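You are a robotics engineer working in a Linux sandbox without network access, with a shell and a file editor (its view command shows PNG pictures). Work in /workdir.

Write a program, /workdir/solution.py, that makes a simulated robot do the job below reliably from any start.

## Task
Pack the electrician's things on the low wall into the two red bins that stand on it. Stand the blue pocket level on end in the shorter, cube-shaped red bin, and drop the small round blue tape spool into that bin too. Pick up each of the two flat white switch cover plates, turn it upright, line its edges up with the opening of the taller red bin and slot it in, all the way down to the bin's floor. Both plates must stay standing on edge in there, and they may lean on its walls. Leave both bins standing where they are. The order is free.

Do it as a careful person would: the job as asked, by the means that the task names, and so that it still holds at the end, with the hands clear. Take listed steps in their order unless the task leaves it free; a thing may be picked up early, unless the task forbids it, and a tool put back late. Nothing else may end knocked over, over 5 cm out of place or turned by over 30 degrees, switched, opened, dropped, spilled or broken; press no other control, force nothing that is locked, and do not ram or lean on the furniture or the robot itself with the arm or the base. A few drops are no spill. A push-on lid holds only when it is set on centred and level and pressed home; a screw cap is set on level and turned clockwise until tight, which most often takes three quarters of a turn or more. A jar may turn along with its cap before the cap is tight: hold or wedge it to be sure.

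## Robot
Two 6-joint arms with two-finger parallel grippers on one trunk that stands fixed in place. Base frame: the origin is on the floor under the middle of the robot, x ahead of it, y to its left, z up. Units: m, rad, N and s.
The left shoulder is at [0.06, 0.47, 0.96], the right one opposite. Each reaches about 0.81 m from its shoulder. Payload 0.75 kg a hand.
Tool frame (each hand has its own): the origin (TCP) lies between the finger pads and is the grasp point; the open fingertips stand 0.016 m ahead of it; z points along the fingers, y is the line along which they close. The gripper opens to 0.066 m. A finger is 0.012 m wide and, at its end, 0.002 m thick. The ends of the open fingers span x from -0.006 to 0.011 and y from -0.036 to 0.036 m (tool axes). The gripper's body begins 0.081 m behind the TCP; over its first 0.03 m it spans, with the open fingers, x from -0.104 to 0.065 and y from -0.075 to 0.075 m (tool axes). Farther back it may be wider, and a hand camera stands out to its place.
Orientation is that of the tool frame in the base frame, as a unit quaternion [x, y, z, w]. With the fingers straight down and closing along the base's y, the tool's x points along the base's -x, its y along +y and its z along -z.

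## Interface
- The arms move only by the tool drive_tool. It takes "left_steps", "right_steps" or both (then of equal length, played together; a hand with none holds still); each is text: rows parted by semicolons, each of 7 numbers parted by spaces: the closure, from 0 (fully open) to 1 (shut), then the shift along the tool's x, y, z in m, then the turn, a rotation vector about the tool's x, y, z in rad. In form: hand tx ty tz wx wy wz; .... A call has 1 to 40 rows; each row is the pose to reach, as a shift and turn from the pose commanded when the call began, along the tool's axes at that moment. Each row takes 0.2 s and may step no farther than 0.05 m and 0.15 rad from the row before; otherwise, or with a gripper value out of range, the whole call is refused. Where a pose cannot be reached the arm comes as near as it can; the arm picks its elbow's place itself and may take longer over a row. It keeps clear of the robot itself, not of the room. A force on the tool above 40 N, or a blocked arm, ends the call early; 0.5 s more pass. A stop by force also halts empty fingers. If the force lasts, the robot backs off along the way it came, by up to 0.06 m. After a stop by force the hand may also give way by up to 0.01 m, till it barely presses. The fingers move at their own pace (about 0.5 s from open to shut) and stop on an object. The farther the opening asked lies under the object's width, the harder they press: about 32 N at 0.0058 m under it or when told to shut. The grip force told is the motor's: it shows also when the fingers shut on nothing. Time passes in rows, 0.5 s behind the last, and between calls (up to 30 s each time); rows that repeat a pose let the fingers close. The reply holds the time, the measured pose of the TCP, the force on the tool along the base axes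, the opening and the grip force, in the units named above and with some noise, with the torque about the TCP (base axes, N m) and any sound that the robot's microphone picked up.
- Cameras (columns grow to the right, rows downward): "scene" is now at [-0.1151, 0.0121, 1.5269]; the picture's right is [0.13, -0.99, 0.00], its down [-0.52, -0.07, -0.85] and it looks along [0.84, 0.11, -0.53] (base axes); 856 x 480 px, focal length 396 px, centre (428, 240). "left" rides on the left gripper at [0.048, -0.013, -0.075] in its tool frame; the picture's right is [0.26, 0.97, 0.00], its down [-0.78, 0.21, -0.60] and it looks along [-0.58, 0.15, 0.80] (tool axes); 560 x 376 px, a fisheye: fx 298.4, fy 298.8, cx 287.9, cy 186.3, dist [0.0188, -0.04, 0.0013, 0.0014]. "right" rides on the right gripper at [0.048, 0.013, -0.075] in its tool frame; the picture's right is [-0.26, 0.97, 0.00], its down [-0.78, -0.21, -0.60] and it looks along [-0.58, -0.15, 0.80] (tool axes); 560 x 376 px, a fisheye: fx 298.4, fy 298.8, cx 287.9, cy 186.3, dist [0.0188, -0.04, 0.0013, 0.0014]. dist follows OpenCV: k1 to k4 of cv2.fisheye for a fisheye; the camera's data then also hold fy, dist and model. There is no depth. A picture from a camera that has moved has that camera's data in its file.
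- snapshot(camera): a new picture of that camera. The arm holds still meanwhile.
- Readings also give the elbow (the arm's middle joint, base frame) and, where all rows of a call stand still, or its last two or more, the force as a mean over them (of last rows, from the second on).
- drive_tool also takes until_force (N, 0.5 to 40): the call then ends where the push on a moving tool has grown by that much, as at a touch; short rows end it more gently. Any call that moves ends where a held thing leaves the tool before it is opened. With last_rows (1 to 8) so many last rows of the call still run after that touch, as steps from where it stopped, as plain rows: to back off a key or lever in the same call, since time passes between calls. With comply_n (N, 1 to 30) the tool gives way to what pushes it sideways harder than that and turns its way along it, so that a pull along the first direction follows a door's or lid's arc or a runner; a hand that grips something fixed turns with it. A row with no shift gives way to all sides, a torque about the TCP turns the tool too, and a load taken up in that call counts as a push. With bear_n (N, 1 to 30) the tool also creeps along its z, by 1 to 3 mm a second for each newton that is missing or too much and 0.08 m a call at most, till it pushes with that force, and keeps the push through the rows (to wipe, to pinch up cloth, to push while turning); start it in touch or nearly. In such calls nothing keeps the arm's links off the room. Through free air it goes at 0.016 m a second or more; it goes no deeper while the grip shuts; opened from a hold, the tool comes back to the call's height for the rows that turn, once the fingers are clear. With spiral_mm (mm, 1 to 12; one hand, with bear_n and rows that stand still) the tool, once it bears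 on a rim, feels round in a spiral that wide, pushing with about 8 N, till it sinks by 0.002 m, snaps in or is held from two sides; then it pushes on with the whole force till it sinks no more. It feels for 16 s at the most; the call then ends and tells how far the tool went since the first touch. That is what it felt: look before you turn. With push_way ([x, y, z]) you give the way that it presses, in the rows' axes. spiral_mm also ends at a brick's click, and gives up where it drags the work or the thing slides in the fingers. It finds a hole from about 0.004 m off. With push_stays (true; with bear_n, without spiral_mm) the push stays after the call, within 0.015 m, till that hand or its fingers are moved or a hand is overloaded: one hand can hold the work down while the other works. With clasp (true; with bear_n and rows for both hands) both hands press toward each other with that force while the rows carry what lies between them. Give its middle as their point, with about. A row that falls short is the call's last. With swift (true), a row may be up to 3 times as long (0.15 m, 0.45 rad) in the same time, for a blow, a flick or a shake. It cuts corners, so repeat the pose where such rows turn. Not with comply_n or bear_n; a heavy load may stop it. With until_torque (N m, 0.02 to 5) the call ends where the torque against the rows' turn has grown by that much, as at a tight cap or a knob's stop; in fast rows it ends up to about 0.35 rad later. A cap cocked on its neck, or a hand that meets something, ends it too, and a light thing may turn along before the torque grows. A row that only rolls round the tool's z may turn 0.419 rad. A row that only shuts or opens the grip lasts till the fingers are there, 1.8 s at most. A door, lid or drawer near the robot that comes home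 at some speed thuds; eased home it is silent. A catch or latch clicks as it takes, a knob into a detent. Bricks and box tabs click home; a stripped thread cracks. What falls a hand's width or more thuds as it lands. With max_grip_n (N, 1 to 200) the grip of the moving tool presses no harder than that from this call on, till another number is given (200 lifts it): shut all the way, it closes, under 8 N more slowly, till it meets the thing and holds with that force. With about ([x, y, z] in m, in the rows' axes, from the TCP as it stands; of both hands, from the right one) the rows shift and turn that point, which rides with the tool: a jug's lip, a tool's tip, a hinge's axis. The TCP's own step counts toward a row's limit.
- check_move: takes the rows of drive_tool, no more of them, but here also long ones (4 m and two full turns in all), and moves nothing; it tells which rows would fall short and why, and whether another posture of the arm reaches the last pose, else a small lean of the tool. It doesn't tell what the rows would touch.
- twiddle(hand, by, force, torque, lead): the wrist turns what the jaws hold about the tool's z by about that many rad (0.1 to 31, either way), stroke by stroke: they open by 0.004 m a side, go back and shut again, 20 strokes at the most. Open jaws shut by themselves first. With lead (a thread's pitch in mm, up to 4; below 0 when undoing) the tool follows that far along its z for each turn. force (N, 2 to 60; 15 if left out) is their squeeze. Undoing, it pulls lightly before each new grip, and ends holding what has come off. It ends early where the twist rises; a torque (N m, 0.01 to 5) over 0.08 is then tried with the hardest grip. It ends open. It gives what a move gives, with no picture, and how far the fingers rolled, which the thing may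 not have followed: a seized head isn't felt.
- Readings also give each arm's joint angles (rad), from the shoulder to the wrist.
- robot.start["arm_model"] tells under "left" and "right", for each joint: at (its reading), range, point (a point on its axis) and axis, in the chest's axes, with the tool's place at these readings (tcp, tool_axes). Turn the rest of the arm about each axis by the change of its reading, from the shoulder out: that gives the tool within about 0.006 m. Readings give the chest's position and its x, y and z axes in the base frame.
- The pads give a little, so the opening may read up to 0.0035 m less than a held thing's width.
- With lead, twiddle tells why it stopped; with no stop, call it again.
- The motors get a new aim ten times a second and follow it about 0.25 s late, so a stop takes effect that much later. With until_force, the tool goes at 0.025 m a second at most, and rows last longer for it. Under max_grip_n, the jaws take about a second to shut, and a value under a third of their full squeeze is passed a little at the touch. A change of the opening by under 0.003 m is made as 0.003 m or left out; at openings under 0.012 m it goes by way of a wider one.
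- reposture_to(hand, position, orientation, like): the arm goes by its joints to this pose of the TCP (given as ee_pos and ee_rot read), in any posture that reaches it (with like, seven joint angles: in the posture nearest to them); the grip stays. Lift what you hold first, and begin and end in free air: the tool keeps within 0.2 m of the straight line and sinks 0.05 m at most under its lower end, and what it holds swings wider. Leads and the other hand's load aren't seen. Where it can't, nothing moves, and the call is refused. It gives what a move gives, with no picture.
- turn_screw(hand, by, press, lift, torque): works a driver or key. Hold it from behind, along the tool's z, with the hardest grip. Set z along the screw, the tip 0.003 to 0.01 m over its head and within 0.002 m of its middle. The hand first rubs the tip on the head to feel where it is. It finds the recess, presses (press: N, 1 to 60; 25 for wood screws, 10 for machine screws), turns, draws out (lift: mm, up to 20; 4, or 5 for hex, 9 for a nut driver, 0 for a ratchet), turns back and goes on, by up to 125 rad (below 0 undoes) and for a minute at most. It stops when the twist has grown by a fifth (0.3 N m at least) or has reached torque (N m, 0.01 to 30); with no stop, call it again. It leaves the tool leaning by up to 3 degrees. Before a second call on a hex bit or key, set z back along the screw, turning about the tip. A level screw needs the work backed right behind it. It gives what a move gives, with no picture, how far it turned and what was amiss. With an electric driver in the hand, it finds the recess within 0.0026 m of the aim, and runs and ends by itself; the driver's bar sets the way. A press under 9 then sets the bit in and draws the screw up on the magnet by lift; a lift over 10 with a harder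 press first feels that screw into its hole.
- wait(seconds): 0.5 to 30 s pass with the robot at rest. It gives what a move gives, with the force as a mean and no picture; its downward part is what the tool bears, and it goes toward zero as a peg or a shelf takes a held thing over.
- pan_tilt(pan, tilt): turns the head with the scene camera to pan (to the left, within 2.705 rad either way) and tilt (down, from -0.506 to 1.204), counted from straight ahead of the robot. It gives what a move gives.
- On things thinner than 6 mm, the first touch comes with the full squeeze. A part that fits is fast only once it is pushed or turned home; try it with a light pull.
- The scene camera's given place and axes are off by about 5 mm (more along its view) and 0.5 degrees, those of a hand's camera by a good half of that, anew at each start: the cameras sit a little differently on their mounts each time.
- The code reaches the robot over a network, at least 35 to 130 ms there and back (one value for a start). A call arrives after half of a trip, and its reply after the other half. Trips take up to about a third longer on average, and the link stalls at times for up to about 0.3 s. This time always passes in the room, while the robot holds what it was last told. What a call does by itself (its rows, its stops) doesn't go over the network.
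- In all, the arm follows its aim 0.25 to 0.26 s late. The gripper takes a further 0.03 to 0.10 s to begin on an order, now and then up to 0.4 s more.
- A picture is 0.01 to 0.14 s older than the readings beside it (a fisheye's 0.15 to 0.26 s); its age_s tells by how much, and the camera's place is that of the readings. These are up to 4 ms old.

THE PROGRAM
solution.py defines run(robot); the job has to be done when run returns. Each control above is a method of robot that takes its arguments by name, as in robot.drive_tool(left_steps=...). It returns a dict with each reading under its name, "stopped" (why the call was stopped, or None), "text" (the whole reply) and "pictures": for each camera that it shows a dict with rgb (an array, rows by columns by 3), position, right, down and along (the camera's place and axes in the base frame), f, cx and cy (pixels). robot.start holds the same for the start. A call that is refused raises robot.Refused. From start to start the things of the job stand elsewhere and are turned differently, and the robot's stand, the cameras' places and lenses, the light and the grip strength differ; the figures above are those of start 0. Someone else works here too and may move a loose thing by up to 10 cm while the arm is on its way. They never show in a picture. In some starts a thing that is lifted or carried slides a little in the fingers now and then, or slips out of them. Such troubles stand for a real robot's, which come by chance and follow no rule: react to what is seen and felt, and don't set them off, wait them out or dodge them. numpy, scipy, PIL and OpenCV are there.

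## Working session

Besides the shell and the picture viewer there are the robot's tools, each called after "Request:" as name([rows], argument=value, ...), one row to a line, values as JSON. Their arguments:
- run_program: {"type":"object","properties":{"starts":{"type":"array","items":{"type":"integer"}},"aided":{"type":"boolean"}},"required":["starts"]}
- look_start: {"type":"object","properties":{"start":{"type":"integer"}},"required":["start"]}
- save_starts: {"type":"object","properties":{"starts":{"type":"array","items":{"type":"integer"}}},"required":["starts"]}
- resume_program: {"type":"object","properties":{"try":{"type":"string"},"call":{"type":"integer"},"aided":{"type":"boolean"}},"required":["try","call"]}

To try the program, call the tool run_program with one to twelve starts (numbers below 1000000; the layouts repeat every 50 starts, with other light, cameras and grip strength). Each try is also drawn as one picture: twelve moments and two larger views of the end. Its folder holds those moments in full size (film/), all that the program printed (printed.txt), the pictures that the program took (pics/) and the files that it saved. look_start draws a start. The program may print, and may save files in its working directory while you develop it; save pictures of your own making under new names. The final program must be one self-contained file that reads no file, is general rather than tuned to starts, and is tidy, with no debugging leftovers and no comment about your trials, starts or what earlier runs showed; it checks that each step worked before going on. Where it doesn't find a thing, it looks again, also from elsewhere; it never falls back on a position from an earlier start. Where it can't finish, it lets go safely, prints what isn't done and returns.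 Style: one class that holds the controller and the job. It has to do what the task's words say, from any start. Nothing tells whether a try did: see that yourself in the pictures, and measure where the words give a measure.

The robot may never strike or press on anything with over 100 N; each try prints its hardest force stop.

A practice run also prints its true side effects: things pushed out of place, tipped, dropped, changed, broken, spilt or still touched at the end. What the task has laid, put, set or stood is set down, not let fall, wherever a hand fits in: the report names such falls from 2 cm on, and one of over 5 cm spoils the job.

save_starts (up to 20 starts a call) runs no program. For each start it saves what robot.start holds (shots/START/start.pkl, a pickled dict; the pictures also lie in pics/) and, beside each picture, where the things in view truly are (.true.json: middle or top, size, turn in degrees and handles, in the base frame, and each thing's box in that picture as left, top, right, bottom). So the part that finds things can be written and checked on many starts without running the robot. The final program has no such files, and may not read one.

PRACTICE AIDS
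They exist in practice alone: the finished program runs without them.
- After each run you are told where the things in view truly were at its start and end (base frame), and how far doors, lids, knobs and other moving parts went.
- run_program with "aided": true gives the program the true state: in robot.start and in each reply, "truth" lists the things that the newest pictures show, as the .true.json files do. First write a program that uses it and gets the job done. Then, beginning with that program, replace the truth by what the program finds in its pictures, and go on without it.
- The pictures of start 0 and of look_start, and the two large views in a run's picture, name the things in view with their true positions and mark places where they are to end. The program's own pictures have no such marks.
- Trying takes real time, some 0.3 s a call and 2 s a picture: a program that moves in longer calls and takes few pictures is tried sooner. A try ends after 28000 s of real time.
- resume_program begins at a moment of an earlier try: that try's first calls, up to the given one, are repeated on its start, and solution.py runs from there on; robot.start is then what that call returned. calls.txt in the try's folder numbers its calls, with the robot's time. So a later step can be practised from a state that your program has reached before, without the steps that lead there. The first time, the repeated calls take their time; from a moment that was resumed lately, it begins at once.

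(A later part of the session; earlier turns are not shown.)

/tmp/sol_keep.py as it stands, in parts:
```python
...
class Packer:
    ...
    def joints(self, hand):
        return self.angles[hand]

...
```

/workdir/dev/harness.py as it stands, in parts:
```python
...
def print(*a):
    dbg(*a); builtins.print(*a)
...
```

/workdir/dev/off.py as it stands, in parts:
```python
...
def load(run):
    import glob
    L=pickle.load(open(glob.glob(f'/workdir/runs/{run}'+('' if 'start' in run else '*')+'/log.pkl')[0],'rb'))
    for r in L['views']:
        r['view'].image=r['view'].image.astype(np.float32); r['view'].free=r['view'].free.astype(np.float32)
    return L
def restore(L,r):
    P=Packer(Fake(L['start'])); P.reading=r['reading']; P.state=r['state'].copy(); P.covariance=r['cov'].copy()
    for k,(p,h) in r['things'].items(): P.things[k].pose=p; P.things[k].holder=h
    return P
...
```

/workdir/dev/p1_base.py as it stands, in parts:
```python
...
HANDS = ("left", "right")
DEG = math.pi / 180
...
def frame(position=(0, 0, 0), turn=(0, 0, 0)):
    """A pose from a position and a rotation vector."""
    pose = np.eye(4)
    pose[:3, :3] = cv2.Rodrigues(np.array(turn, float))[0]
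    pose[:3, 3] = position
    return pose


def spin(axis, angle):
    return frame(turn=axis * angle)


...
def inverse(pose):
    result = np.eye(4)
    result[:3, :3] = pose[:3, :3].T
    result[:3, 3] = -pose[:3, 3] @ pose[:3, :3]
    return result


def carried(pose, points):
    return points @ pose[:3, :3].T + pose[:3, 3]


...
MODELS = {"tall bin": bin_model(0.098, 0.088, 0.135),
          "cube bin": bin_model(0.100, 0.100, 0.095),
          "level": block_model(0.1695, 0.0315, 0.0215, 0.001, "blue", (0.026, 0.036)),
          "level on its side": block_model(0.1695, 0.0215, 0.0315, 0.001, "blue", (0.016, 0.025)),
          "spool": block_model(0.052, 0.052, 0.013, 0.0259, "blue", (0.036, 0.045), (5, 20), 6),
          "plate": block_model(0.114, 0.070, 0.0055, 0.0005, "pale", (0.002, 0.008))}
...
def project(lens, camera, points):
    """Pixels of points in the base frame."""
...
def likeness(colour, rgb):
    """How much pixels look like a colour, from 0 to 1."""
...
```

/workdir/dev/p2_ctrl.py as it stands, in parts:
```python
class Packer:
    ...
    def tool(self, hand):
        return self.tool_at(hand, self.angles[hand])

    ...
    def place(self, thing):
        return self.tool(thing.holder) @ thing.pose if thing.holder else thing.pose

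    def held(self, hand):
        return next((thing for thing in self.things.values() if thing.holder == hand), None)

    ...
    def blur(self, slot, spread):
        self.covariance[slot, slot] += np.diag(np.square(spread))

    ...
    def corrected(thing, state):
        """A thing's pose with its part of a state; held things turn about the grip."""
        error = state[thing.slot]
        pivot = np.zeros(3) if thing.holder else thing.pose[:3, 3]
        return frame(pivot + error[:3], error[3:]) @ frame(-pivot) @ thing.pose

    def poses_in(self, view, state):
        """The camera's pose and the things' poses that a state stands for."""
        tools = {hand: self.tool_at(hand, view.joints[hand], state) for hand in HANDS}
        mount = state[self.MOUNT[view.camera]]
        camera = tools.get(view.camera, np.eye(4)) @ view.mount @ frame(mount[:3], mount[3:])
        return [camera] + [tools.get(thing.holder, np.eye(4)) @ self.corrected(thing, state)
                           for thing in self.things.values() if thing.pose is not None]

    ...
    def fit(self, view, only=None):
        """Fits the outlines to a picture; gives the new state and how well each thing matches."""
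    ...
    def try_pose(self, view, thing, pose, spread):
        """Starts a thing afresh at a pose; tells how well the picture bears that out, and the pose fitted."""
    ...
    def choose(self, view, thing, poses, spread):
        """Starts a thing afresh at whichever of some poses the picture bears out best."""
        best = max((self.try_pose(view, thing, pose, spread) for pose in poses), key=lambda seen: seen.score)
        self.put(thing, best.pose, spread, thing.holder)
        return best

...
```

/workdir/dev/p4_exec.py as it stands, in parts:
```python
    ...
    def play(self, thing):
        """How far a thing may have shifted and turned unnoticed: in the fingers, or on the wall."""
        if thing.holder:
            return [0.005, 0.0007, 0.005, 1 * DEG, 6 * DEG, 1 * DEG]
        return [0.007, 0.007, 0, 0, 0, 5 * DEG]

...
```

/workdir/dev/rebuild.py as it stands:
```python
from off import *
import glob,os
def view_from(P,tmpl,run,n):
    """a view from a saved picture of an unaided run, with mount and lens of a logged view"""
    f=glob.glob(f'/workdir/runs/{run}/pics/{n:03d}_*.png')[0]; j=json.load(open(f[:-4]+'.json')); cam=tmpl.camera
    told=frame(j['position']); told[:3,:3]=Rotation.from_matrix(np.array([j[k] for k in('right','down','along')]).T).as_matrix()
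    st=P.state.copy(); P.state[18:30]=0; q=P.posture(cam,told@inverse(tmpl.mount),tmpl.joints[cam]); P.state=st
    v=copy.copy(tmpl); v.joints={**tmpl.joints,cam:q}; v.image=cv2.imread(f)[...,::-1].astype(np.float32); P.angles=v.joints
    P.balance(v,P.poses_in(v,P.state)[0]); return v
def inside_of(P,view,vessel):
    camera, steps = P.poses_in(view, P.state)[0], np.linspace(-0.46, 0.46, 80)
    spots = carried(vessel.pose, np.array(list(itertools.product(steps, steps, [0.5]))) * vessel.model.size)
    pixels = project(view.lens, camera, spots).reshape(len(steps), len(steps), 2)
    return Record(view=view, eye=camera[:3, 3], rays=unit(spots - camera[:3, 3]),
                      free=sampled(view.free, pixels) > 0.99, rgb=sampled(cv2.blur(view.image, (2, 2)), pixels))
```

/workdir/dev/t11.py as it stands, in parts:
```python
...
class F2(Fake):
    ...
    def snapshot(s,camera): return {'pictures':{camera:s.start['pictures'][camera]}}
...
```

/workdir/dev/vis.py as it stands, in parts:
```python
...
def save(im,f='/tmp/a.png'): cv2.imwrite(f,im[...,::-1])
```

```bash
cd /workdir/dev; cat > t92.py <<'E'
from rebuild import *
D=pickle.load(open('/tmp/held.pkl','rb'))
def mk(d):
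    r=d['r']; P=restore(d,r); v=copy.copy(r['view']); v.image=v.image.astype(np.float32); v.free=v.free.astype(np.float32); P.angles=v.joints
    for h in HANDS: P.arms[h].goal=v.joints[h]
    if d['side']: P.level.model=MODELS['level on its side']
    return P,v
def pitch(T): return np.degrees(math.atan2(T[2,0],T[0,0]))
def scan(P,v,pose,angles=np.arange(-60,61,1.5)):
    camera=inverse(P.tool('left'))@P.poses_in(v,P.state)[0]
    blue=cv2.morphologyEx(likeness('blue',cv2.blur(v.image,(3,3))),cv2.MORPH_CLOSE,np.ones((15,15),np.uint8))
    gain=(blue-0.4)*(v.free>0.99); sc=[]
    for a in angles:
        T=frame(Z*0.008)@spin(Y,a*DEG)@frame(-Z*0.008)@pose
        pts=carried(T,P.level.model.body.points); px=project(v.lens,camera,pts); 
        m=np.zeros(gain.shape,np.uint8); cv2.fillConvexPoly(m,cv2.convexHull(np.round(px*16).astype(np.int32)),1,shift=4)
        sc.append(gain[m>0].sum())
    return angles,np.array(sc)
if __name__=='__main__':
    R=[]
    for i,d in enumerate(D):
        P,v=mk(d); P.blur(P.level.slot,np.multiply(P.play(P.level),0.2))
        f=P.fit(v); s=f.report['level']; T=P.corrected(P.level,f.state)
        a,sc=scan(P,v,T); b=a[sc.argmax()]
        R.append((i,b,s.match,s.worst,s.shown,sc.max(),sc[len(a)//2]))
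        if abs(b)>=4.5: print(i,d['run'],d['n'],'scan %.1f'%b,'gain %.0f vs %.0f'%(sc.max(),sc[len(a)//2]),'fit %.2f/%.2f/%d'%(s.match,s.worst,s.shown))
    R=np.array(R); np.save('/tmp/R.npy',R); print(np.unique(np.clip(R[:,1],-6,6),return_counts=True))
E
time python3 t92.py | cut -c1-200 | tail -70
```

```text
7 033_start115 21 scan 4.5 gain 4685 vs 4495 fit 0.97/0.97/57
17 033_start120 24 scan 7.5 gain 4903 vs 4821 fit 0.88/0.79/75
26 033_start124 15 scan 6.0 gain 4966 vs 4878 fit 0.86/0.77/81
29 033_start124 20 scan 7.5 gain 4972 vs 4903 fit 0.87/0.77/81
37 033_start126 17 scan 7.5 gain 4854 vs 4694 fit 0.98/0.93/51
55 034_start124 13 scan 6.0 gain 4979 vs 4883 fit 0.86/0.78/82
118 035_start160 21 scan 4.5 gain 5346 vs 5292 fit 0.85/0.76/93
151 036_start168 14 scan 6.0 gain 3615 vs 3442 fit 0.88/0.81/84
172 036_start173 13 scan 6.0 gain 3783 vs 3651 fit 0.91/0.82/74
176 037_start163 13 scan 6.0 gain 5172 vs 5086 fit 0.82/0.72/91
188 037_start174 13 scan 6.0 gain 4032 vs 3922 fit 0.84/0.74/89
193 037_start176 9 scan 10.5 gain 3865 vs 3807 fit 0.77/0.72/88
196 037_start176 13 scan 6.0 gain 5843 vs 5658 fit 0.99/0.97/47
216 037_start220 14 scan 4.5 gain 5368 vs 5310 fit 0.87/0.79/79
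276 041_start101 16 scan 4.5 gain 9636 vs 9600 fit 0.50/0.43/69
334 043_start85 13 scan 9.0 gain 4981 vs 4725 fit 0.89/0.85/68
352 044_start120 11 scan 7.5 gain 7149 vs 6818 fit 0.55/0.48/64
365 044_start174 21 scan 4.5 gain 4131 vs 4072 fit 0.88/0.90/101
433 059_start507 9 scan 13.5 gain 5853 vs 4833 fit 0.48/0.37/104
(array([-1.5,  0. ,  1.5,  3. ,  4.5,  6. ]), array([ 18, 344,  42,  14,   5,  14]))
real	0m58.176s
user	1m34.382s
sys	0m1.458s
```

```bash
cd /workdir/dev; cat > t93.py <<'E'
from t92 import *
L=load('059_start507'); run='054_start507'
tm={r['n']:r['view'] for r in L['views']}
def study(P,v,tag):
    lv=P.level; pose,cov=lv.pose,P.covariance.copy()
    P.blur(lv.slot,np.multiply(P.play(lv),0.2)); s=P.fit(v).report['level']
    a,sc=scan(P,v,pose); b=a[sc.argmax()]
    t=P.try_pose(v,lv,spin(Y,b*DEG)@pose,P.play(lv))
    lv.pose=pose; c=P.choose(v,lv,[pose]+[spin(Y,k*16*DEG)@pose for k in(-2,-1,1,2)],P.play(lv))
    f=lambda s:'%.2f/%.2f/%d=%d'%(s.match,s.worst,s.shown,s.match*s.shown)
    print(tag,'now',f(s),'| scan %.1f (%.0f%%) ->'%(b,100*(sc.max()/sc[len(a)//2]-1)),f(t),'turn %.1f'%(pitch(pose)-pitch(t.pose)),'| choose',f(c),'turn %.1f'%(pitch(pose)-pitch(c.pose)))
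    lv.pose,P.covariance=pose,cov
for n,k in ((53,10),(59,12),(63,13)):
    P,_=at(L,10); v=view_from(P,tm[k],run,n); study(P,v,f'fail {n}')
R=np.load('/tmp/R.npy')
for i in R[(np.abs(R[:,1])>=4.5)|(R[:,3]<0.6),0].astype(int):
    P,v=mk(D[i]); study(P,v,f"{i} {D[i]['run'][:3]}_{D[i]['run'][9:]} v{D[i]['n']} z{P.place(P.level)[2,3]:.3f}")
E
time python3 t93.py | cut -c1-200
```

```text
fail 53 now 0.67/0.52/93=62 | scan 6.0 (12%) -> 0.95/0.92/111=105 turn 4.9 | choose 0.95/0.92/111=105 turn 4.9
fail 59 now 0.74/0.60/86=63 | scan 9.0 (16%) -> 0.96/0.95/108=104 turn 7.8 | choose 0.97/0.95/108=104 turn 7.8
fail 63 now 0.84/0.73/75=62 | scan 12.0 (21%) -> 0.98/0.98/85=83 turn 6.4 | choose 0.98/0.98/85=83 turn 5.8
7 033_115 v21 z0.990 now 0.97/0.97/57=55 | scan 6.0 (5%) -> 0.98/0.97/58=56 turn 0.9 | choose 0.98/0.97/57=55 turn 0.3
13 033_120 v17 z1.072 now 0.77/0.47/78=60 | scan 0.0 (0%) -> 0.90/0.77/90=81 turn 1.2 | choose 0.90/0.77/90=81 turn 1.2
14 033_120 v19 z1.070 now 0.81/0.43/72=58 | scan -1.5 (5%) -> 0.92/0.84/101=92 turn -1.7 | choose 0.92/0.84/101=92 turn -1.7
17 033_120 v24 z0.991 now 0.88/0.79/75=66 | scan 4.5 (1%) -> 0.89/0.79/75=66 turn -0.1 | choose 0.89/0.79/74=65 turn -0.5
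23 033_124 v10 z1.072 now 0.72/0.37/102=73 | scan 0.0 (0%) -> 0.90/0.78/103=92 turn 0.8 | choose 0.90/0.78/103=92 turn 0.8
26 033_124 v15 z0.991 now 0.86/0.77/81=69 | scan 6.0 (2%) -> 0.80/0.71/85=68 turn 1.5 | choose 0.85/0.75/81=69 turn -0.1
29 033_124 v20 z0.992 now 0.87/0.77/81=70 | scan 6.0 (1%) -> 0.87/0.78/82=71 turn 0.4 | choose 0.87/0.78/81=70 turn -0.1
31 033_125 v11 z1.069 now 0.85/0.57/74=62 | scan 0.0 (0%) -> 0.89/0.72/85=75 turn 1.6 | choose 0.89/0.72/85=75 turn 1.6
32 033_125 v13 z1.032 now 0.87/0.58/75=65 | scan 0.0 (0%) -> 0.89/0.71/84=74 turn 0.6 | choose 0.89/0.71/84=74 turn 0.6
33 033_125 v14 z0.992 now 0.84/0.46/53=44 | scan 1.5 (1%) -> 0.84/0.47/53=44 turn 0.1 | choose 0.86/0.68/61=52 turn -0.2
37 033_126 v17 z0.988 now 0.98/0.93/51=49 | scan 7.5 (4%) -> 0.98/0.92/50=48 turn 0.2 | choose 0.98/0.93/52=50 turn 0.0
53 034_124 v10 z1.072 now 0.71/0.39/104=74 | scan 0.0 (0%) -> 0.89/0.77/104=92 turn 0.8 | choose 0.89/0.77/104=92 turn 0.8
55 034_124 v13 z0.992 now 0.86/0.78/82=70 | scan 6.0 (2%) -> 0.87/0.78/81=70 turn -0.3 | choose 0.86/0.79/81=70 turn -0.8
93 035_155 v10 z1.071 now 0.80/0.49/82=65 | scan 0.0 (0%) -> 0.89/0.80/103=91 turn 1.3 | choose 0.89/0.80/103=91 turn 1.3
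102 035_157 v10 z1.070 now 0.73/0.55/103=74 | scan 0.0 (0%) -> 0.81/0.60/102=82 turn 0.0 | choose 0.81/0.60/102=82 turn 0.0
104 035_157 v13 z0.992 now 0.76/0.58/81=61 | scan 1.5 (2%) -> 0.63/0.57/110=69 turn 7.1 | choose 0.78/0.60/81=62 turn -0.8
115 035_160 v16 z1.069 now 0.75/0.29/92=69 | scan 0.0 (0%) -> 0.89/0.79/112=99 turn 1.5 | choose 0.89/0.79/112=99 turn 1.5
118 035_160 v21 z0.990 now 0.85/0.76/93=79 | scan 3.0 (1%) -> 0.86/0.77/94=80 turn 0.3 | choose 0.86/0.77/94=80 turn 0.2
130 036_162 v13 z0.992 now 0.85/0.55/63=53 | scan 0.0 (0%) -> 0.85/0.59/61=51 turn 0.2 | choose 0.85/0.59/61=51 turn 0.2
132 036_163 v10 z1.072 now 0.63/0.19/89=55 | scan 0.0 (0%) -> 0.84/0.67/105=88 turn 1.2 | choose 0.84/0.67/105=88 turn 1.2
133 036_163 v12 z1.069 now 0.80/0.59/107=85 | scan 0.0 (0%) -> 0.87/0.75/108=94 turn -0.1 | choose 0.87/0.75/108=94 turn -0.1
135 036_163 v15 z0.992 now 0.74/0.52/87=64 | scan 3.0 (1%) -> 0.68/0.51/120=81 turn 12.4 | choose 0.76/0.60/97=73 turn 27.2
151 036_168 v14 z0.990 now 0.88/0.81/84=74 | scan 6.0 (4%) -> 0.88/0.81/84=74 turn 0.7 | choose 0.89/0.82/82=72 turn 0.2
153 036_169 v10 z1.072 now 0.79/0.39/75=59 | scan 1.5 (1%) -> 0.88/0.77/108=94 turn 2.5 | choose 0.88/0.77/108=94 turn 2.5
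172 036_173 v13 z0.989 now 0.91/0.82/74=67 | scan 4.5 (3%) -> 0.91/0.82/74=67 turn -0.1 | choose 0.90/0.82/76=68 turn -0.5
174 037_163 v10 z1.072 now 0.61/0.19/90=55 | scan -1.5 (3%) -> 0.88/0.76/106=93 turn 0.5 | choose 0.88/0.76/106=92 turn 0.6
175 037_163 v12 z1.032 now 0.79/0.57/103=81 | scan 0.0 (0%) -> 0.88/0.76/107=94 turn -0.7 | choose 0.88/0.76/107=94 turn -0.7
176 037_163 v13 z0.990 now 0.82/0.72/91=75 | scan 4.5 (2%) -> 0.82/0.71/93=76 turn 0.2 | choose 0.85/0.73/82=69 turn -1.4
186 037_174 v10 z1.072 now 0.46/0.19/92=42 | scan 1.5 (2%) -> 0.82/0.60/105=86 turn 1.6 | choose 0.82/0.60/105=86 turn 1.6
187 037_174 v12 z1.031 now 0.77/0.50/105=80 | scan 0.0 (0%) -> 0.86/0.76/108=93 turn 0.3 | choose 0.86/0.76/108=93 turn 0.3
188 037_174 v13 z0.992 now 0.84/0.74/89=74 | scan 4.5 (2%) -> 0.85/0.74/90=76 turn 0.1 | choose 0.85/0.74/88=75 turn -0.5
193 037_176 v9 z0.914 now 0.77/0.72/88=67 | scan 9.0 (1%) -> 0.83/0.67/87=72 turn 1.9 | choose 0.81/0.72/87=70 turn 1.4
196 037_176 v13 z0.992 now 0.99/0.97/47=46 | scan 6.0 (2%) -> 0.95/0.94/56=52 turn 2.5 | choose 0.97/0.96/47=45 turn -0.3
210 037_213 v10 z1.072 now 0.78/0.41/89=69 | scan 0.0 (0%) -> 0.91/0.80/102=92 turn 1.0 | choose 0.91/0.80/102=92 turn 1.0
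214 037_220 v11 z1.071 now 0.77/0.53/93=71 | scan 0.0 (0%) -> 0.89/0.81/114=101 turn 0.6 | choose 0.89/0.81/114=101 turn 0.6
216 037_220 v14 z0.991 now 0.87/0.79/79=68 | scan 3.0 (0%) -> 0.86/0.78/82=70 turn -0.3 | choose 0.87/0.79/79=68 turn -0.5
226 039_37 v10 z1.069 now 0.82/0.48/84=69 | scan 0.0 (0%) -> 0.89/0.78/101=90 turn 0.7 | choose 0.89/0.78/101=90 turn 0.7
234 040_104 v10 z1.070 now 0.67/0.25/81=54 | scan 0.0 (0%) -> 0.72/0.27/82=59 turn 0.4 | choose 0.81/0.67/114=92 turn 1.7
243 040_137 v10 z1.069 now 0.83/0.50/86=71 | scan 0.0 (0%) -> 0.88/0.76/102=90 turn 0.8 | choose 0.88/0.76/102=90 turn 0.8
244 040_137 v12 z1.033 now 0.87/0.53/84=72 | scan 0.0 (0%) -> 0.89/0.76/101=89 turn 0.7 | choose 0.89/0.76/101=89 turn 0.7
245 040_137 v13 z0.991 now 0.69/0.36/61=42 | scan 0.0 (0%) -> 0.76/0.70/74=56 turn 0.2 | choose 0.82/0.71/62=50 turn -1.9
247 040_37 v10 z1.069 now 0.80/0.45/81=64 | scan 0.0 (0%) -> 0.89/0.79/97=86 turn 0.8 | choose 0.89/0.79/97=86 turn 0.8
251 040_51 v10 z1.071 now 0.84/0.54/69=57 | scan 0.0 (0%) -> 0.85/0.55/69=58 turn -0.0 | choose 0.85/0.55/69=58 turn -0.0
253 040_51 v13 z0.991 now 0.82/0.54/49=40 | scan 0.0 (0%) -> 0.82/0.54/49=40 turn 0.3 | choose 0.82/0.54/49=40 turn 0.3
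257 040_54 v13 z0.992 now 0.79/0.52/48=37 | scan 0.0 (0%) -> 0.82/0.58/47=38 turn -0.1 | choose 0.82/0.58/47=38 turn -0.1
271 041_1 v10 z1.070 now 0.83/0.58/81=67 | scan -1.5 (1%) -> 0.85/0.60/80=68 turn -0.7 | choose 0.85/0.60/80=68 turn -0.7
273 041_1 v13 z0.991 now 0.81/0.57/62=50 | scan 0.0 (0%) -> 0.81/0.57/62=50 turn -0.1 | choose 0.81/0.57/62=50 turn -0.1
276 041_101 v16 z1.071 now 0.50/0.43/69=34 | scan 0.0 (0%) -> 0.95/0.93/81=76 turn 5.4 | choose 0.96/0.93/84=80 turn 5.5
285 041_137 v10 z1.069 now 0.85/0.51/88=74 | scan 0.0 (0%) -> 0.89/0.76/105=93 turn 0.8 | choose 0.89/0.76/105=93 turn 0.8
289 041_37 v10 z1.069 now 0.73/0.40/78=57 | scan 4.5 (5%) -> 0.74/0.49/107=79 turn 5.8 | choose 0.74/0.49/107=79 turn 5.8
290 041_37 v12 z1.071 now 0.79/0.39/81=64 | scan 0.0 (0%) -> 0.85/0.71/108=91 turn 1.2 | choose 0.85/0.71/108=91 turn 1.2
291 041_37 v14 z1.031 now 0.78/0.38/82=64 | scan 0.0 (0%) -> 0.85/0.71/108=91 turn 1.1 | choose 0.85/0.71/108=91 turn 1.1
292 041_37 v15 z0.991 now 0.71/0.27/61=43 | scan 1.5 (0%) -> 0.82/0.70/84=69 turn 0.5 | choose 0.82/0.69/85=70 turn 0.4
294 041_51 v10 z1.071 now 0.86/0.56/67=57 | scan -1.5 (1%) -> 0.87/0.56/67=57 turn -0.3 | choose 0.87/0.56/67=57 turn -0.3
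296 041_51 v13 z0.992 now 0.83/0.56/46=38 | scan -1.5 (0%) -> 0.83/0.56/46=38 turn 0.1 | choose 0.83/0.56/46=38 turn 0.2
310 043_81 v10 z1.072 now 0.82/0.52/76=62 | scan 0.0 (0%) -> 0.90/0.75/88=79 turn 1.2 | choose 0.90/0.75/88=79 turn 1.2
318 043_83 v10 z1.070 now 0.74/0.60/87=64 | scan 0.0 (0%) -> 0.90/0.73/98=88 turn 1.3 | choose 0.90/0.73/98=88 turn 1.3
322 043_84 v10 z1.071 now 0.82/0.46/65=52 | scan 0.0 (0%) -> 0.84/0.48/64=53 turn 0.5 | choose 0.84/0.48/64=53 turn 0.5
323 043_84 v12 z1.031 now 0.82/0.45/65=53 | scan -1.5 (1%) -> 0.82/0.45/65=53 turn -0.3 | choose 0.82/0.45/65=53 turn -0.3
324 043_84 v13 z0.990 now 0.76/0.39/44=33 | scan 0.0 (0%) -> 0.46/0.37/64=29 turn 5.5 | choose 0.62/0.43/110=68 turn 11.2
327 043_84 v74 z1.070 now 0.80/0.43/68=54 | scan 0.0 (0%) -> 0.82/0.44/67=55 turn 0.5 | choose 0.82/0.44/67=55 turn 0.5
328 043_84 v76 z1.029 now 0.83/0.44/66=54 | scan 0.0 (0%) -> 0.83/0.44/66=54 turn 0.1 | choose 0.83/0.44/66=54 turn 0.1
329 043_84 v77 z0.991 now 0.76/0.37/46=34 | scan 0.0 (0%) -> 0.76/0.37/47=35 turn -0.1 | choose 0.76/0.37/47=35 turn -0.1
334 043_85 v13 z0.990 now 0.89/0.85/68=60 | scan 6.0 (4%) -> 0.90/0.85/72=64 turn 0.9 | choose 0.90/0.86/69=61 turn 0.7
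352 044_120 v11 z1.072 now 0.55/0.48/64=35 | scan 7.5 (7%) -> 0.98/0.97/83=81 turn 7.2 | choose 0.98/0.97/83=81 turn 7.1
357 044_134 v10 z1.070 now 0.78/0.54/65=50 | scan -3.0 (1%) -> 0.86/0.53/66=56 turn 0.1 | choose 0.86/0.53/66=56 turn 0.1
358 044_134 v12 z1.031 now 0.78/0.54/66=51 | scan -1.5 (1%) -> 0.86/0.53/64=55 turn 0.3 | choose 0.86/0.53/64=55 turn 0.3
359 044_134 v13 z0.993 now 0.69/0.46/51=35 | scan 0.0 (0%) -> 0.83/0.50/49=40 turn 1.4 | choose 0.83/0.50/49=40 turn 1.4
365 044_174 v21 z0.913 now 0.88/0.90/101=89 | scan 10.5 (3%) -> 0.61/0.44/106=64 turn 10.1 | choose 0.89/0.91/101=90 turn -0.5
366 044_174 v22 z1.072 now 0.75/0.50/100=74 | scan 0.0 (0%) -> 0.89/0.80/107=94 turn 0.8 | choose 0.89/0.80/107=94 turn 0.8
367 044_174 v24 z1.031 now 0.79/0.50/98=77 | scan 0.0 (0%) -> 0.88/0.79/107=94 turn 0.6 | choose 0.88/0.79/107=94 turn 0.6
368 044_174 v25 z0.991 now 0.73/0.41/73=53 | scan 1.5 (0%) -> 0.86/0.77/77=65 turn 0.4 | choose 0.85/0.77/75=64 turn 0.3
370 044_184 v10 z1.071 now 0.77/0.39/71=54 | scan 0.0 (0%) -> 0.80/0.43/69=55 turn 0.5 | choose 0.83/0.66/106=87 turn 1.4
371 044_184 v12 z1.030 now 0.79/0.40/70=55 | scan 0.0 (0%) -> 0.79/0.40/69=54 turn -0.3 | choose 0.83/0.66/106=88 turn 0.6
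372 044_184 v13 z0.992 now 0.72/0.34/51=36 | scan 0.0 (0%) -> 0.73/0.37/51=37 turn -0.4 | choose 0.68/0.54/122=83 turn 11.3
382 044_253 v11 z1.070 now 0.67/0.52/75=50 | scan 0.0 (0%) -> 0.84/0.59/71=59 turn 0.2 | choose 0.84/0.59/71=59 turn 0.2
383 044_253 v13 z1.030 now 0.76/0.60/72=54 | scan -1.5 (0%) -> 0.88/0.68/69=60 turn 0.2 | choose 0.88/0.68/69=60 turn 0.3
388 044_254 v13 z0.991 now 0.87/0.60/42=36 | scan 0.0 (0%) -> 0.85/0.56/43=36 turn -0.3 | choose 0.85/0.56/43=36 turn -0.3
390 044_84 v10 z1.071 now 0.85/0.51/64=54 | scan 0.0 (0%) -> 0.85/0.50/64=54 turn 0.5 | choose 0.85/0.50/64=54 turn 0.5
391 044_84 v12 z1.031 now 0.85/0.50/63=53 | scan -1.5 (0%) -> 0.86/0.53/62=53 turn -0.1 | choose 0.86/0.53/62=53 turn -0.1
392 044_84 v13 z0.990 now 0.79/0.43/46=36 | scan 0.0 (0%) -> 0.80/0.42/46=36 turn 0.3 | choose 0.80/0.42/46=36 turn 0.3
404 047_105 v13 z0.991 now 0.80/0.57/61=48 | scan 0.0 (0%) -> 0.87/0.78/75=65 turn -0.9 | choose 0.87/0.78/75=65 turn -0.9
433 059_507 v9 z0.916 now 0.48/0.37/104=49 | scan 13.5 (24%) -> 0.83/0.82/122=101 turn 17.1 | choose 0.96/0.95/110=105 turn 11.6
real	0m41.710s
user	1m13.450s
sys	0m0.913s
```

```bash
cd /workdir/dev; ls ../runs/054_start510/pics/*.png | head -32 | xargs -n1 basename | tr '\n' ' '; grep -h "TRUTH.*parts bi" ../runs/*start160/debug.txt ../runs/*start10/debug.txt ../runs/*start60/debug.txt ../runs/*start110/debug.txt 2>/dev/null | head -3 | cut -c1-200; python3 - <<'E'
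import cv2,glob,numpy as np,os
tiles=[]
fs=sorted(glob.glob('/workdir/runs/054_start510/pics/*.png'))
fs=[f for f in fs if 'right' not in f][3:19]
for f in fs:
    im=cv2.imread(f)
    if 'scene' in f: im=cv2.resize(im[100:288,140:420],(560,376),interpolation=cv2.INTER_CUBIC)
    im=(255*(im/255.)**0.7).astype(np.uint8); im=cv2.resize(im,(320,215)); cv2.putText(im,os.path.basename(f)[:-4],(4,16),0,0.55,(0,255,0),1); tiles.append(im)
while len(tiles)%4: tiles.append(tiles[0]*0)
cv2.imwrite('/tmp/a.png',np.vstack([np.hstack(tiles[i:i+4]) for i in range(0,len(tiles),4)]))
E
```

```text
000_left.png 000_right.png 000_scene.png 004_left.png 009_right.png 013_scene.png 018_left.png 021_left.png 027_left.png 031_left.png 034_left.png 039_left.png 051_left.png 054_scene.png 058_left.png 062_left.png 077_left.png 083_left.png 087_left.png 090_left.png 096_left.png 108_left.png 114_scene.png 122_left.png 134_scene.png 137_scene.png 140_scene.png 143_scene.png 147_left.png 152_left.png 155_left.png 162_right.png    TRUTH v22 [('pocket l', (0.606, 0.421, 0.961), 138.0), ('parts bi', (0.577, 0.44, 0.919), -170.0)]
   TRUTH v29 [('pocket l', (0.606, 0.421, 0.961), 133.0), ('thread t', (0.559, 0.453, 0.882), -73.0), ('parts bi', (0.577, 0.44, 0.919), -170.0)]
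   TRUTH v14 [('pocket l', (0.608, 0.424, 0.961), 122.0), ('parts bi', (0.577, 0.441, 0.919), -170.0)]
```

View /tmp/a.png

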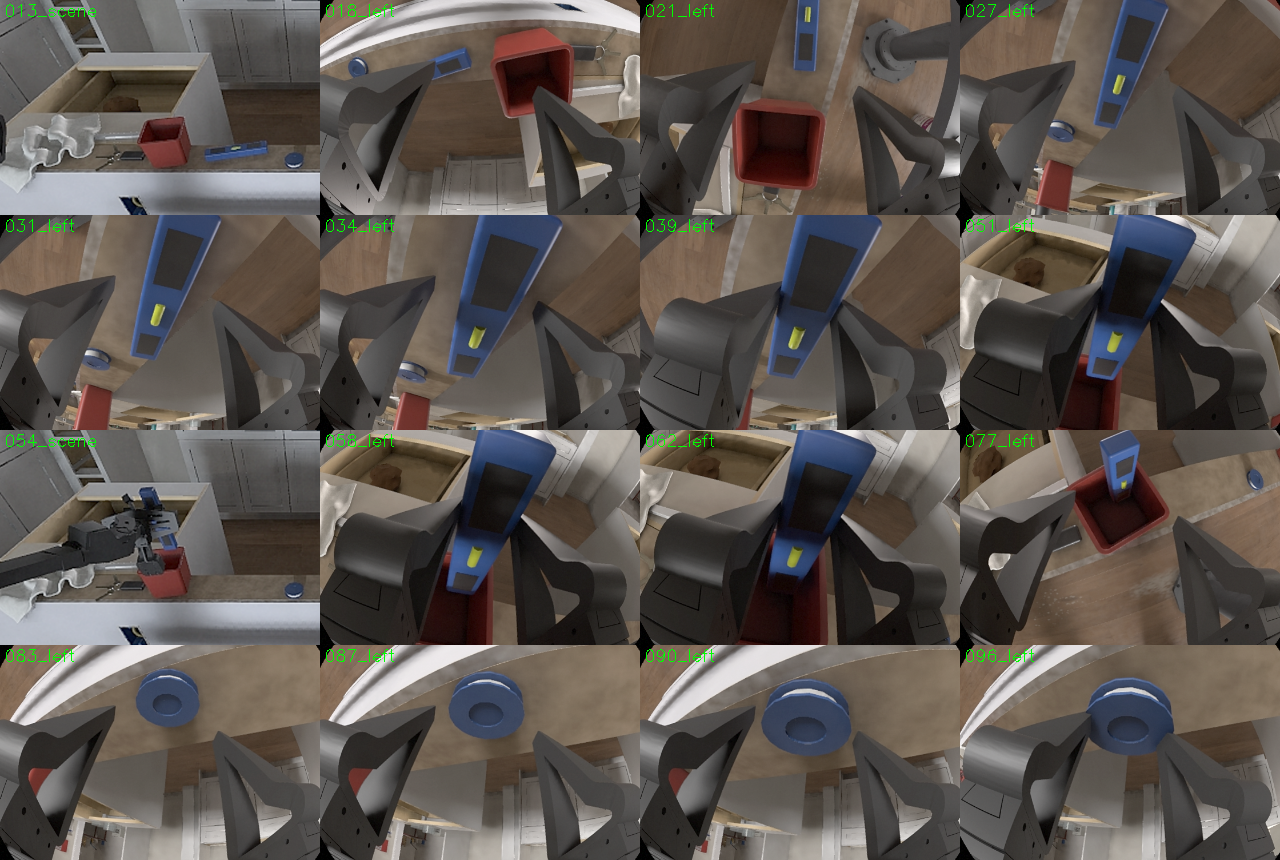

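```bash
cd /workdir/dev; sed -n 62,105p ../runs/054_start510/calls.txt | cut -c1-110 | awk '{printf "%s | ", $0} NR%6==0{print ""}'; echo; sed -n '/def pack_spool/,/def stroke/p' p4_exec.py; python3 - <<'E'
import cv2,glob,numpy as np,os,json
tiles=[]
for n in ('096_left','108_left','114_scene','122_left'):
    f=f'/workdir/runs/054_start510/pics/{n}.png'; im=cv2.imread(f); j=json.load(open(f[:-3]+'json')); print(n,j['position'],j['along'])
    if 'scene' in f: im=cv2.resize(im[100:288,140:420],(560,376),interpolation=cv2.INTER_CUBIC)
    im=(255*(im/255.)**0.7).astype(np.uint8); im=cv2.resize(im,(448,300)); cv2.putText(im,n,(4,16),0,0.55,(0,255,0),1); tiles.append(im)
cv2.imwrite('/tmp/a.png',np.vstack([np.hstack(tiles[i:i+2]) for i in range(0,len(tiles),2)]))
E
```

```text
62 79.1 s reposture_to | 63 80.3 s wait | 64 80.4 s snapshot | 65 81.8 s reposture_to | 66 83.5 s reposture_to | 67 85.2 s reposture_to | 
68 86.3 s wait | 69 86.5 s snapshot | 70 88.3 s drive_tool | 71 89.5 s wait | 72 89.6 s snapshot | 73 91.4 s drive_tool | 
74 92.6 s wait | 75 92.7 s snapshot | 76 95.9 s drive_tool | 77 97.2 s drive_tool | 78 99.0 s drive_tool | 79 100.1 s wait | 
80 100.3 s snapshot | 81 101.6 s reposture_to | 82 102.7 s reposture_to | 83 103.7 s reposture_to | 84 104.7 s reposture_to | 85 106.8 s reposture_to | 
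86 107.9 s reposture_to | 87 109.0 s reposture_to | 88 110.2 s reposture_to | 89 111.3 s wait | 90 111.5 s snapshot | 91 113.4 s wait | 
92 114.9 s drive_tool | 93 116.0 s pan_tilt | 94 117.2 s wait | 95 117.3 s snapshot | 96 119.6 s reposture_to | 97 120.6 s reposture_to | 
98 121.5 s reposture_to | 99 122.5 s reposture_to | 100 123.4 s reposture_to | 101 124.5 s wait | 102 124.7 s snapshot | 103 126.7 s reposture_to | 
104 127.7 s reposture_to | 105 128.7 s reposture_to | 
    def pack_spool(self):
        hand, spool, cube = "left", self.spool, self.cube
        if spool.holder == "right" or not (spool.holder or spool.packed or self.plan_spool(hand, spool.pose)):
            self.relay_spool()
        self.take_turn(hand)
        if not spool.packed:
            self.calibrate(hand, cube)
            if not spool.holder:
                self.pick(hand, spool, lambda: self.plan_spool(hand, spool.pose))
                if carry := self.plan_carry(hand):
                    self.travel(hand, carry.q)
            self.put_in(hand, self.arrive(hand, lambda: self.plan_drop(hand), cube, spool), (2,))
            spool.pose = None
            self.back_out(hand)
        inside = self.peer(hand, cube)
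        if self.level.packed:
            self.find_standing(inside.view)
            level = placed(self.level.model.body, self.level.pose)
            inside.not_red &= np.isinf(first_hit(level, inside.eye, inside.rays, 0.004))
        if inside.not_red.mean() < 0.012:
            spool.packed = False
            raise Setback("the spool isn't seen in the cube bin")

    # ------------------------------------------------------------ the plates

    def stroke(self, hand, plate, hold, press):
096_left [0.4935, 0.1359, 0.9852] [0.7146, -0.4002, -0.5737]
108_left [0.5125, 0.4717, 1.0849] [0.6538, -0.2926, -0.6978]
114_scene [-0.1216, -0.0002, 1.5093] [0.7301, -0.0015, -0.6833]
122_left [0.5079, 0.4855, 1.0752] [0.8097, 0.1432, -0.5691]
```

View /tmp/a.png

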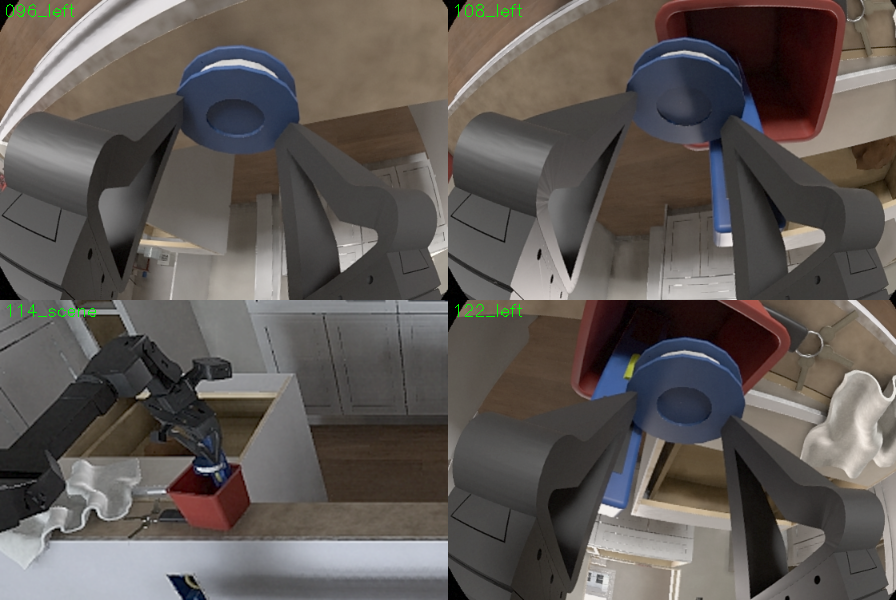

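```bash
cd /workdir; cat > solution.py <<'E'
def run(robot):
    print("tcp", robot.start["left_ee_pos"], robot.start["left_ee_rot"], robot.start["left_joint angles"])
    reply = robot.snapshot(camera="scene")
    for thing in reply["truth"]:
        if "level" in thing["name"] or thing["name"] == "parts bin" and "centre" in thing:
            print(thing)
E
```

```text
(no output)
```

Request:
resume_program(try="054_start510", call=84, aided=true)

```text
start 510: the program ran to its end; ended at 105 s after 1 calls; force stops 0; side effects: thread tape is still touched; picture: runs/060_start510/film.png
truly, at the start (base frame, m): pocket level middle [0.586, 0.26, 0.883], turned -78.0 degrees; thread tape spool middle [0.55, 0.095, 0.878], turned -77.0 degrees; switch cover plate middle [0.559, -0.317, 0.875], turned 148.0 degrees; switch cover plate middle [0.56, -0.447, 0.875], turned -90.0 degrees; tall parts bin middle [0.579, -0.154, 0.939], turned -94.0 degrees
truly, at the end (base frame, m): pocket level middle [0.608, 0.424, 0.961], turned 121.0 degrees; thread tape spool middle [0.57, 0.28, 0.906], turned -9.0 degrees; switch cover plate middle [0.559, -0.317, 0.875], turned 148.0 degrees; switch cover plate middle [0.56, -0.447, 0.875], turned -90.0 degrees; parts bin middle [0.577, 0.44, 0.919], turned -170.0 degrees; key bunch middle [0.57, 0.557, 0.879], turned -90.0 degrees; bottle cap middle [0.575, -0.69, 1.162], turned -90.0 degrees; front door key middle [0.609, 0.619, 0.873], turned to 0.0 degrees (shut -22.0, open 22.0); shed door key middle [0.531, 0.619, 0.873], turned to -0.0 degrees (shut -22.0, open 22.0); scribe strip middle [0.665, 0.61, 0.876], turned -86.0 degrees; steel water bottle middle [0.575, -0.69, 0.997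], turned -90.0 degrees; sealed wire nut pack middle [0.564, -0.576, 0.906], turned -100.0 degrees; tall parts bin middle [0.579, -0.154, 0.939], turned -94.0 degrees
truly, parts that move: shed door key turns from -22 (shut) to 22 (open) degrees: -0 at the start, -0 to -0 on the way, -0 at the end; side door key turns from -22 (shut) to 22 (open) degrees: 0 at the start, 0 to 0 on the way, 0 at the end; front door key turns from -22 (shut) to 22 (open) degrees: 0 at the start, 0 to 0 on the way, 0 at the end
tcp [0.5725, 0.2843, 0.9282] [-0.196, 0.971, 0.036, 0.134] [0.426, 0.581, 0.0, 1.183, -0.23, 1.21, 0.887]
{'name': 'pocket level', 'centre': [0.608, 0.424, 0.961], 'size': [0.17, 0.032, 0.022], 'yaw': 121.0, 'tilt': 90, 'foot_top_z': [0.876, 1.046]}
{'name': 'parts bin', 'centre': [0.577, 0.44, 0.919], 'size': [0.1, 0.1, 0.095], 'yaw': -170.0, 'tilt': 0, 'foot_top_z': [0.872, 0.967]}
```

Request:
resume_program(try="054_start510", call=85, aided=true)

```text
start 510: the program ran to its end; ended at 107 s after 1 calls; force stops 0; side effects: thread tape is still touched; picture: runs/061_start510/film.png
truly, at the start (base frame, m): pocket level middle [0.586, 0.26, 0.883], turned -78.0 degrees; thread tape spool middle [0.55, 0.095, 0.878], turned -77.0 degrees; switch cover plate middle [0.559, -0.317, 0.875], turned 148.0 degrees; switch cover plate middle [0.56, -0.447, 0.875], turned -90.0 degrees; tall parts bin middle [0.579, -0.154, 0.939], turned -94.0 degrees
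truly, at the end (base frame, m): pocket level middle [0.608, 0.424, 0.961], turned 121.0 degrees; parts bin top [0.577, 0.44, 0.876], turned -170.0 degrees; thread tape spool middle [0.567, 0.295, 0.95], turned -26.0 degrees; switch cover plate middle [0.559, -0.317, 0.875], turned 148.0 degrees; switch cover plate middle [0.56, -0.447, 0.875], turned -90.0 degrees; parts bin middle [0.577, 0.44, 0.919], turned -170.0 degrees; key bunch middle [0.57, 0.557, 0.879], turned -90.0 degrees; bottle cap middle [0.575, -0.69, 1.162], turned -90.0 degrees; shed door key middle [0.531, 0.619, 0.873], turned to -0.0 degrees (shut -22.0, open 22.0); front door key middle [0.609, 0.619, 0.873], turned to 0.0 degrees (shut -22.0, open 22.0); scribe strip middle [0.665, 0.61, 0.876], turned -86.0 degrees; side door key middle [0.57, 0.639, 0.873], turned to 0.0 degrees (shut -22.0, open 22.0); steel water bottle middle [0.575, -0.69, 0.997], turned -90.0 degrees; sealed wire nut pack middle [0.564, -0.576, 0.906], turned -100.0 degrees
truly, parts that move: shed door key turns from -22 (shut) to 22 (open) degrees: -0 at the start, -0 to -0 on the way, -0 at the end; front door key turns from -22 (shut) to 22 (open) degrees: 0 at the start, 0 to 0 on the way, 0 at the end; side door key turns from -22 (shut) to 22 (open) degrees: 0 at the start, 0 to 0 on the way, 0 at the end
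tcp [0.5707, 0.2982, 0.9717] [-0.053, 0.991, 0.021, 0.123] [0.377, 0.511, 0.0, 1.152, -0.147, 1.276, 0.511]
{'name': 'pocket level', 'centre': [0.608, 0.424, 0.961], 'size': [0.17, 0.032, 0.022], 'yaw': 121.0, 'tilt': 90, 'foot_top_z': [0.876, 1.046]}
{'name': 'parts bin', 'centre': [0.577, 0.44, 0.919], 'size': [0.1, 0.1, 0.095], 'yaw': -170.0, 'tilt': 0, 'foot_top_z': [0.872, 0.967]}
```

Request:
resume_program(try="054_start510", call=87, aided=true)

```text
start 510: the program ran to its end; ended at 109 s after 1 calls; force stops 0; side effects: thread tape is still touched; picture: runs/062_start510/film.png
truly, at the start (base frame, m): pocket level middle [0.586, 0.26, 0.883], turned -78.0 degrees; thread tape spool middle [0.55, 0.095, 0.878], turned -77.0 degrees; switch cover plate middle [0.559, -0.317, 0.875], turned 148.0 degrees; switch cover plate middle [0.56, -0.447, 0.875], turned -90.0 degrees; tall parts bin middle [0.579, -0.154, 0.939], turned -94.0 degrees
truly, at the end (base frame, m): pocket level middle [0.611, 0.465, 0.961], turned 85.0 degrees; thread tape spool middle [0.564, 0.448, 0.983], turned -47.0 degrees; switch cover plate middle [0.559, -0.317, 0.875], turned 148.0 degrees; switch cover plate middle [0.56, -0.447, 0.875], turned -90.0 degrees; parts bin middle [0.586, 0.486, 0.919], turned 170.0 degrees; key bunch middle [0.575, 0.579, 0.879], turned -91.0 degrees; scribe strip middle [0.665, 0.61, 0.876], turned -86.0 degrees; shed door key middle [0.533, 0.634, 0.873], turned to 16.3 degrees (shut -22.0, open 22.0); front door key middle [0.618, 0.635, 0.873], turned to -10.9 degrees (shut -22.0, open 22.0); side door key middle [0.573, 0.661, 0.873], turned to 7.0 degrees (shut -22.0, open 22.0); bottle cap middle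 [0.575, -0.69, 1.162], turned -90.0 degrees; steel water bottle middle [0.575, -0.69, 0.997], turned -90.0 degrees; white rag middle [0.615, 0.81, 0.882], its own corners [[0.491, 0.863, 0.81], [0.582, 0.672, 0.883], [0.775, 0.753, 0.875], [0.645, 0.952, 0.877]], 67% lying open; sealed wire nut pack middle [0.564, -0.576, 0.906], turned -100.0 degrees
truly, parts that move: shed door key turns from -22 (shut) to 22 (open) degrees: -0 at the start, -0 to 16.3 on the way, 16.3 at the end; front door key turns from -22 (shut) to 22 (open) degrees: -10.9 at the start, -10.9 to -10.9 on the way, -10.9 at the end; side door key turns from -22 (shut) to 22 (open) degrees: 7 at the start, 7 to 7 on the way, 7 at the end
tcp [0.5691, 0.4469, 1.0046] [0.137, 0.988, -0.004, 0.075] [0.037, 0.435, 0.0, 1.154, 0.023, 1.407, -0.243]
{'name': 'pocket level', 'centre': [0.611, 0.465, 0.961], 'size': [0.17, 0.032, 0.022], 'yaw': 85.0, 'tilt': 90, 'foot_top_z': [0.876, 1.046]}
{'name': 'parts bin', 'centre': [0.586, 0.486, 0.919], 'size': [0.1, 0.1, 0.095], 'yaw': 170.0, 'tilt': 0, 'foot_top_z': [0.872, 0.967]}
```

```bash
cd /workdir/dev; sed -n '/def plan_carry/,/def plan_lay\|def plan_place\|def plate_holds/p' p3_job.py | head -75; sed -n '/def passage/,/def plan_standing/p' p3_job.py
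```

```text
    def plan_carry(self, hand):
        """Where to bring the spool, low along the wall, before it rises to the cube bin's rim."""
        arm, grip, obstacles = self.arms[hand], self.spool.pose, self.obstacles()
        body = joined([hand_model(hand, 52), placed(self.spool.model.body, grip)])
        beside = self.place(self.spool)[1, 3] - self.cube.pose[1, 3]

        def rate(choice, _):
            away, swerve = choice
            spot = np.array([self.wall.pose[0, 3] + WALL_WIDTH / 2, self.cube.pose[1, 3] + math.copysign(away, beside),
                             WALL_TOP + 0.04])
            turn = pointing(heading_of(spot - arm.shoulder) + swerve * DEG, math.acos(min(1.0, abs(grip[2, 2]))))
            pose = frame(spot - turn[:3, :3] @ grip[:3, 3]) @ turn
            q = self.posture(hand, pose, arm.goal)
            return q is not None and Record(q=q, clearance=room(body, [pose], obstacles, limit=0.03),
                                            cost=self.strain(hand, q))

        aways = costs([away for away in (0.12, 0.14, 0.16, 0.19) if away < abs(beside) - 0.04], 0.1)
        return best_of(choices(aways, costs(range(-45, 46, 15), 0.00003)), rate, 0.03, 0.012)

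    def plan_drop(self, hand):
        """How to bring the spool as far down into the cube bin as the fingers fit, beside the level."""
        obstacles, grip = self.obstacles(), self.spool.pose
        held_tilt = math.acos(min(1.0, abs(grip[2, 2]))) / DEG
        rim = self.cube.pose[:3, 3] + Z * self.cube.model.size[2] / 2
        away = unit((rim - self.level.pose[:3, 3]) * [1, 1, 0]) if self.level.packed else np.zeros(3)
        heading = heading_of(self.toward(hand, self.cube.pose))

        def rate(choice, needed):
            swerve, tilt, aside, depth = choice
            spot = rim + away * aside - Z * depth
            turn = pointing(heading + swerve * DEG, tilt * DEG)
            poses = [frame(spot + Z * up - turn[:3, :3] @ grip[:3, 3]) @ turn for up in (depth + 0.035, 0.015, 0)]
            plan = self.passage(hand, poses, 0.06, obstacles, needed,
                                path=[inverse(self.cube.pose) @ pose @ grip for pose in poses])
            if plan:
                fall = [frame(spot), frame((*spot[:2], WALL_TOP + 0.03))]
                plan.clearance = min(plan.clearance, room(self.spool.model.body, fall, obstacles) + 0.002)
            return plan

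        return best_of(choices(costs(range(-60, 61, 15), 0.00001), costs((0, 10, 20, 30, 40), 0.00004, held_tilt),
                               costs((0.004, 0.009, 0.014, 0.019), 0.05, 0.014),
                               costs((0.03, 0.022, 0.014, 0.006, -0.002, -0.012), 0.15, 0.03)), rate, 0.006, 0.002)

    @staticmethod
    def plate_holds():
    def passage(self, hand, poses, gap, obstacles, needed, **notes):
        """Rates a path of the hand by its clearance and by the strain of the arm."""
        if not all(self.postures(hand, pose) for pose in poses):
            return None
        space = room(hand_model(hand, round(gap * 1000)), poses[::-1], obstacles, needed)
        entry = space > needed and self.entry(hand, poses)
        return entry and Record(hand=hand, poses=poses, gap=gap, clearance=space, q=entry.q, cost=entry.cost, **notes)

    def viewpoint(self, hand, target, slant, distance, swerve=0):
        """A posture whose camera looks down at a point from about that slant and distance."""
        obstacles, heading = self.obstacles(), heading_of(target - self.arms[hand].shoulder)
        model = hand_model(hand, round(FULL_GAP * 1000))

        def rate(choice, _):
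            turned, slanted, roll, away = choice
            pose = (frame(target) @ pointing(heading + turned * DEG, slanted * DEG, roll * DEG)
                    @ frame(-Z * away, Y * 25 * DEG) @ frame(-CAMERA))
            entry = self.entry(hand, [pose])
            return entry and Record(q=entry.q, cost=entry.cost, clearance=room(model, [pose], obstacles, limit=0.05))

        best = best_of(choices(costs((swerve - 25, swerve, swerve + 25), 0.0002, swerve),
                               costs(range(slant, slant + 50, 8), 0.0005, slant),
                               costs((0, -90, 90, -150, 150), 0.00001),
                               costs((distance - 0.03, distance, distance + 0.04), 0.1, distance)), rate, 0.05, 0.02)
        if not best:
            raise Setback(f"the {hand} hand finds no place to look from")
        return best.q

    def toward(self, hand, pose):
        """The level direction from a shoulder to a pose."""
        return unit((pose[:3, 3] - self.arms[hand].shoulder) * [1, 1, 0])

    def stand_off(self, hand, pose, shift):
        """A shifted tool pose that leans toward the robot as far as the arm's reach needs."""
        back, arm = np.cross(self.toward(hand, pose), Z), self.arms[hand]
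        for lean in range(0, 21, 4):
            moved = frame(pose[:3, 3] + shift, back * lean * DEG) @ frame(-pose[:3, 3]) @ pose
            if np.linalg.norm(moved[:3, 3] - moved[:3, 2] * arm.palm - arm.shoulder) < 0.965 * (arm.upper + arm.fore):
                break
        return moved

    def plan_standing(self, hand, grip):
```

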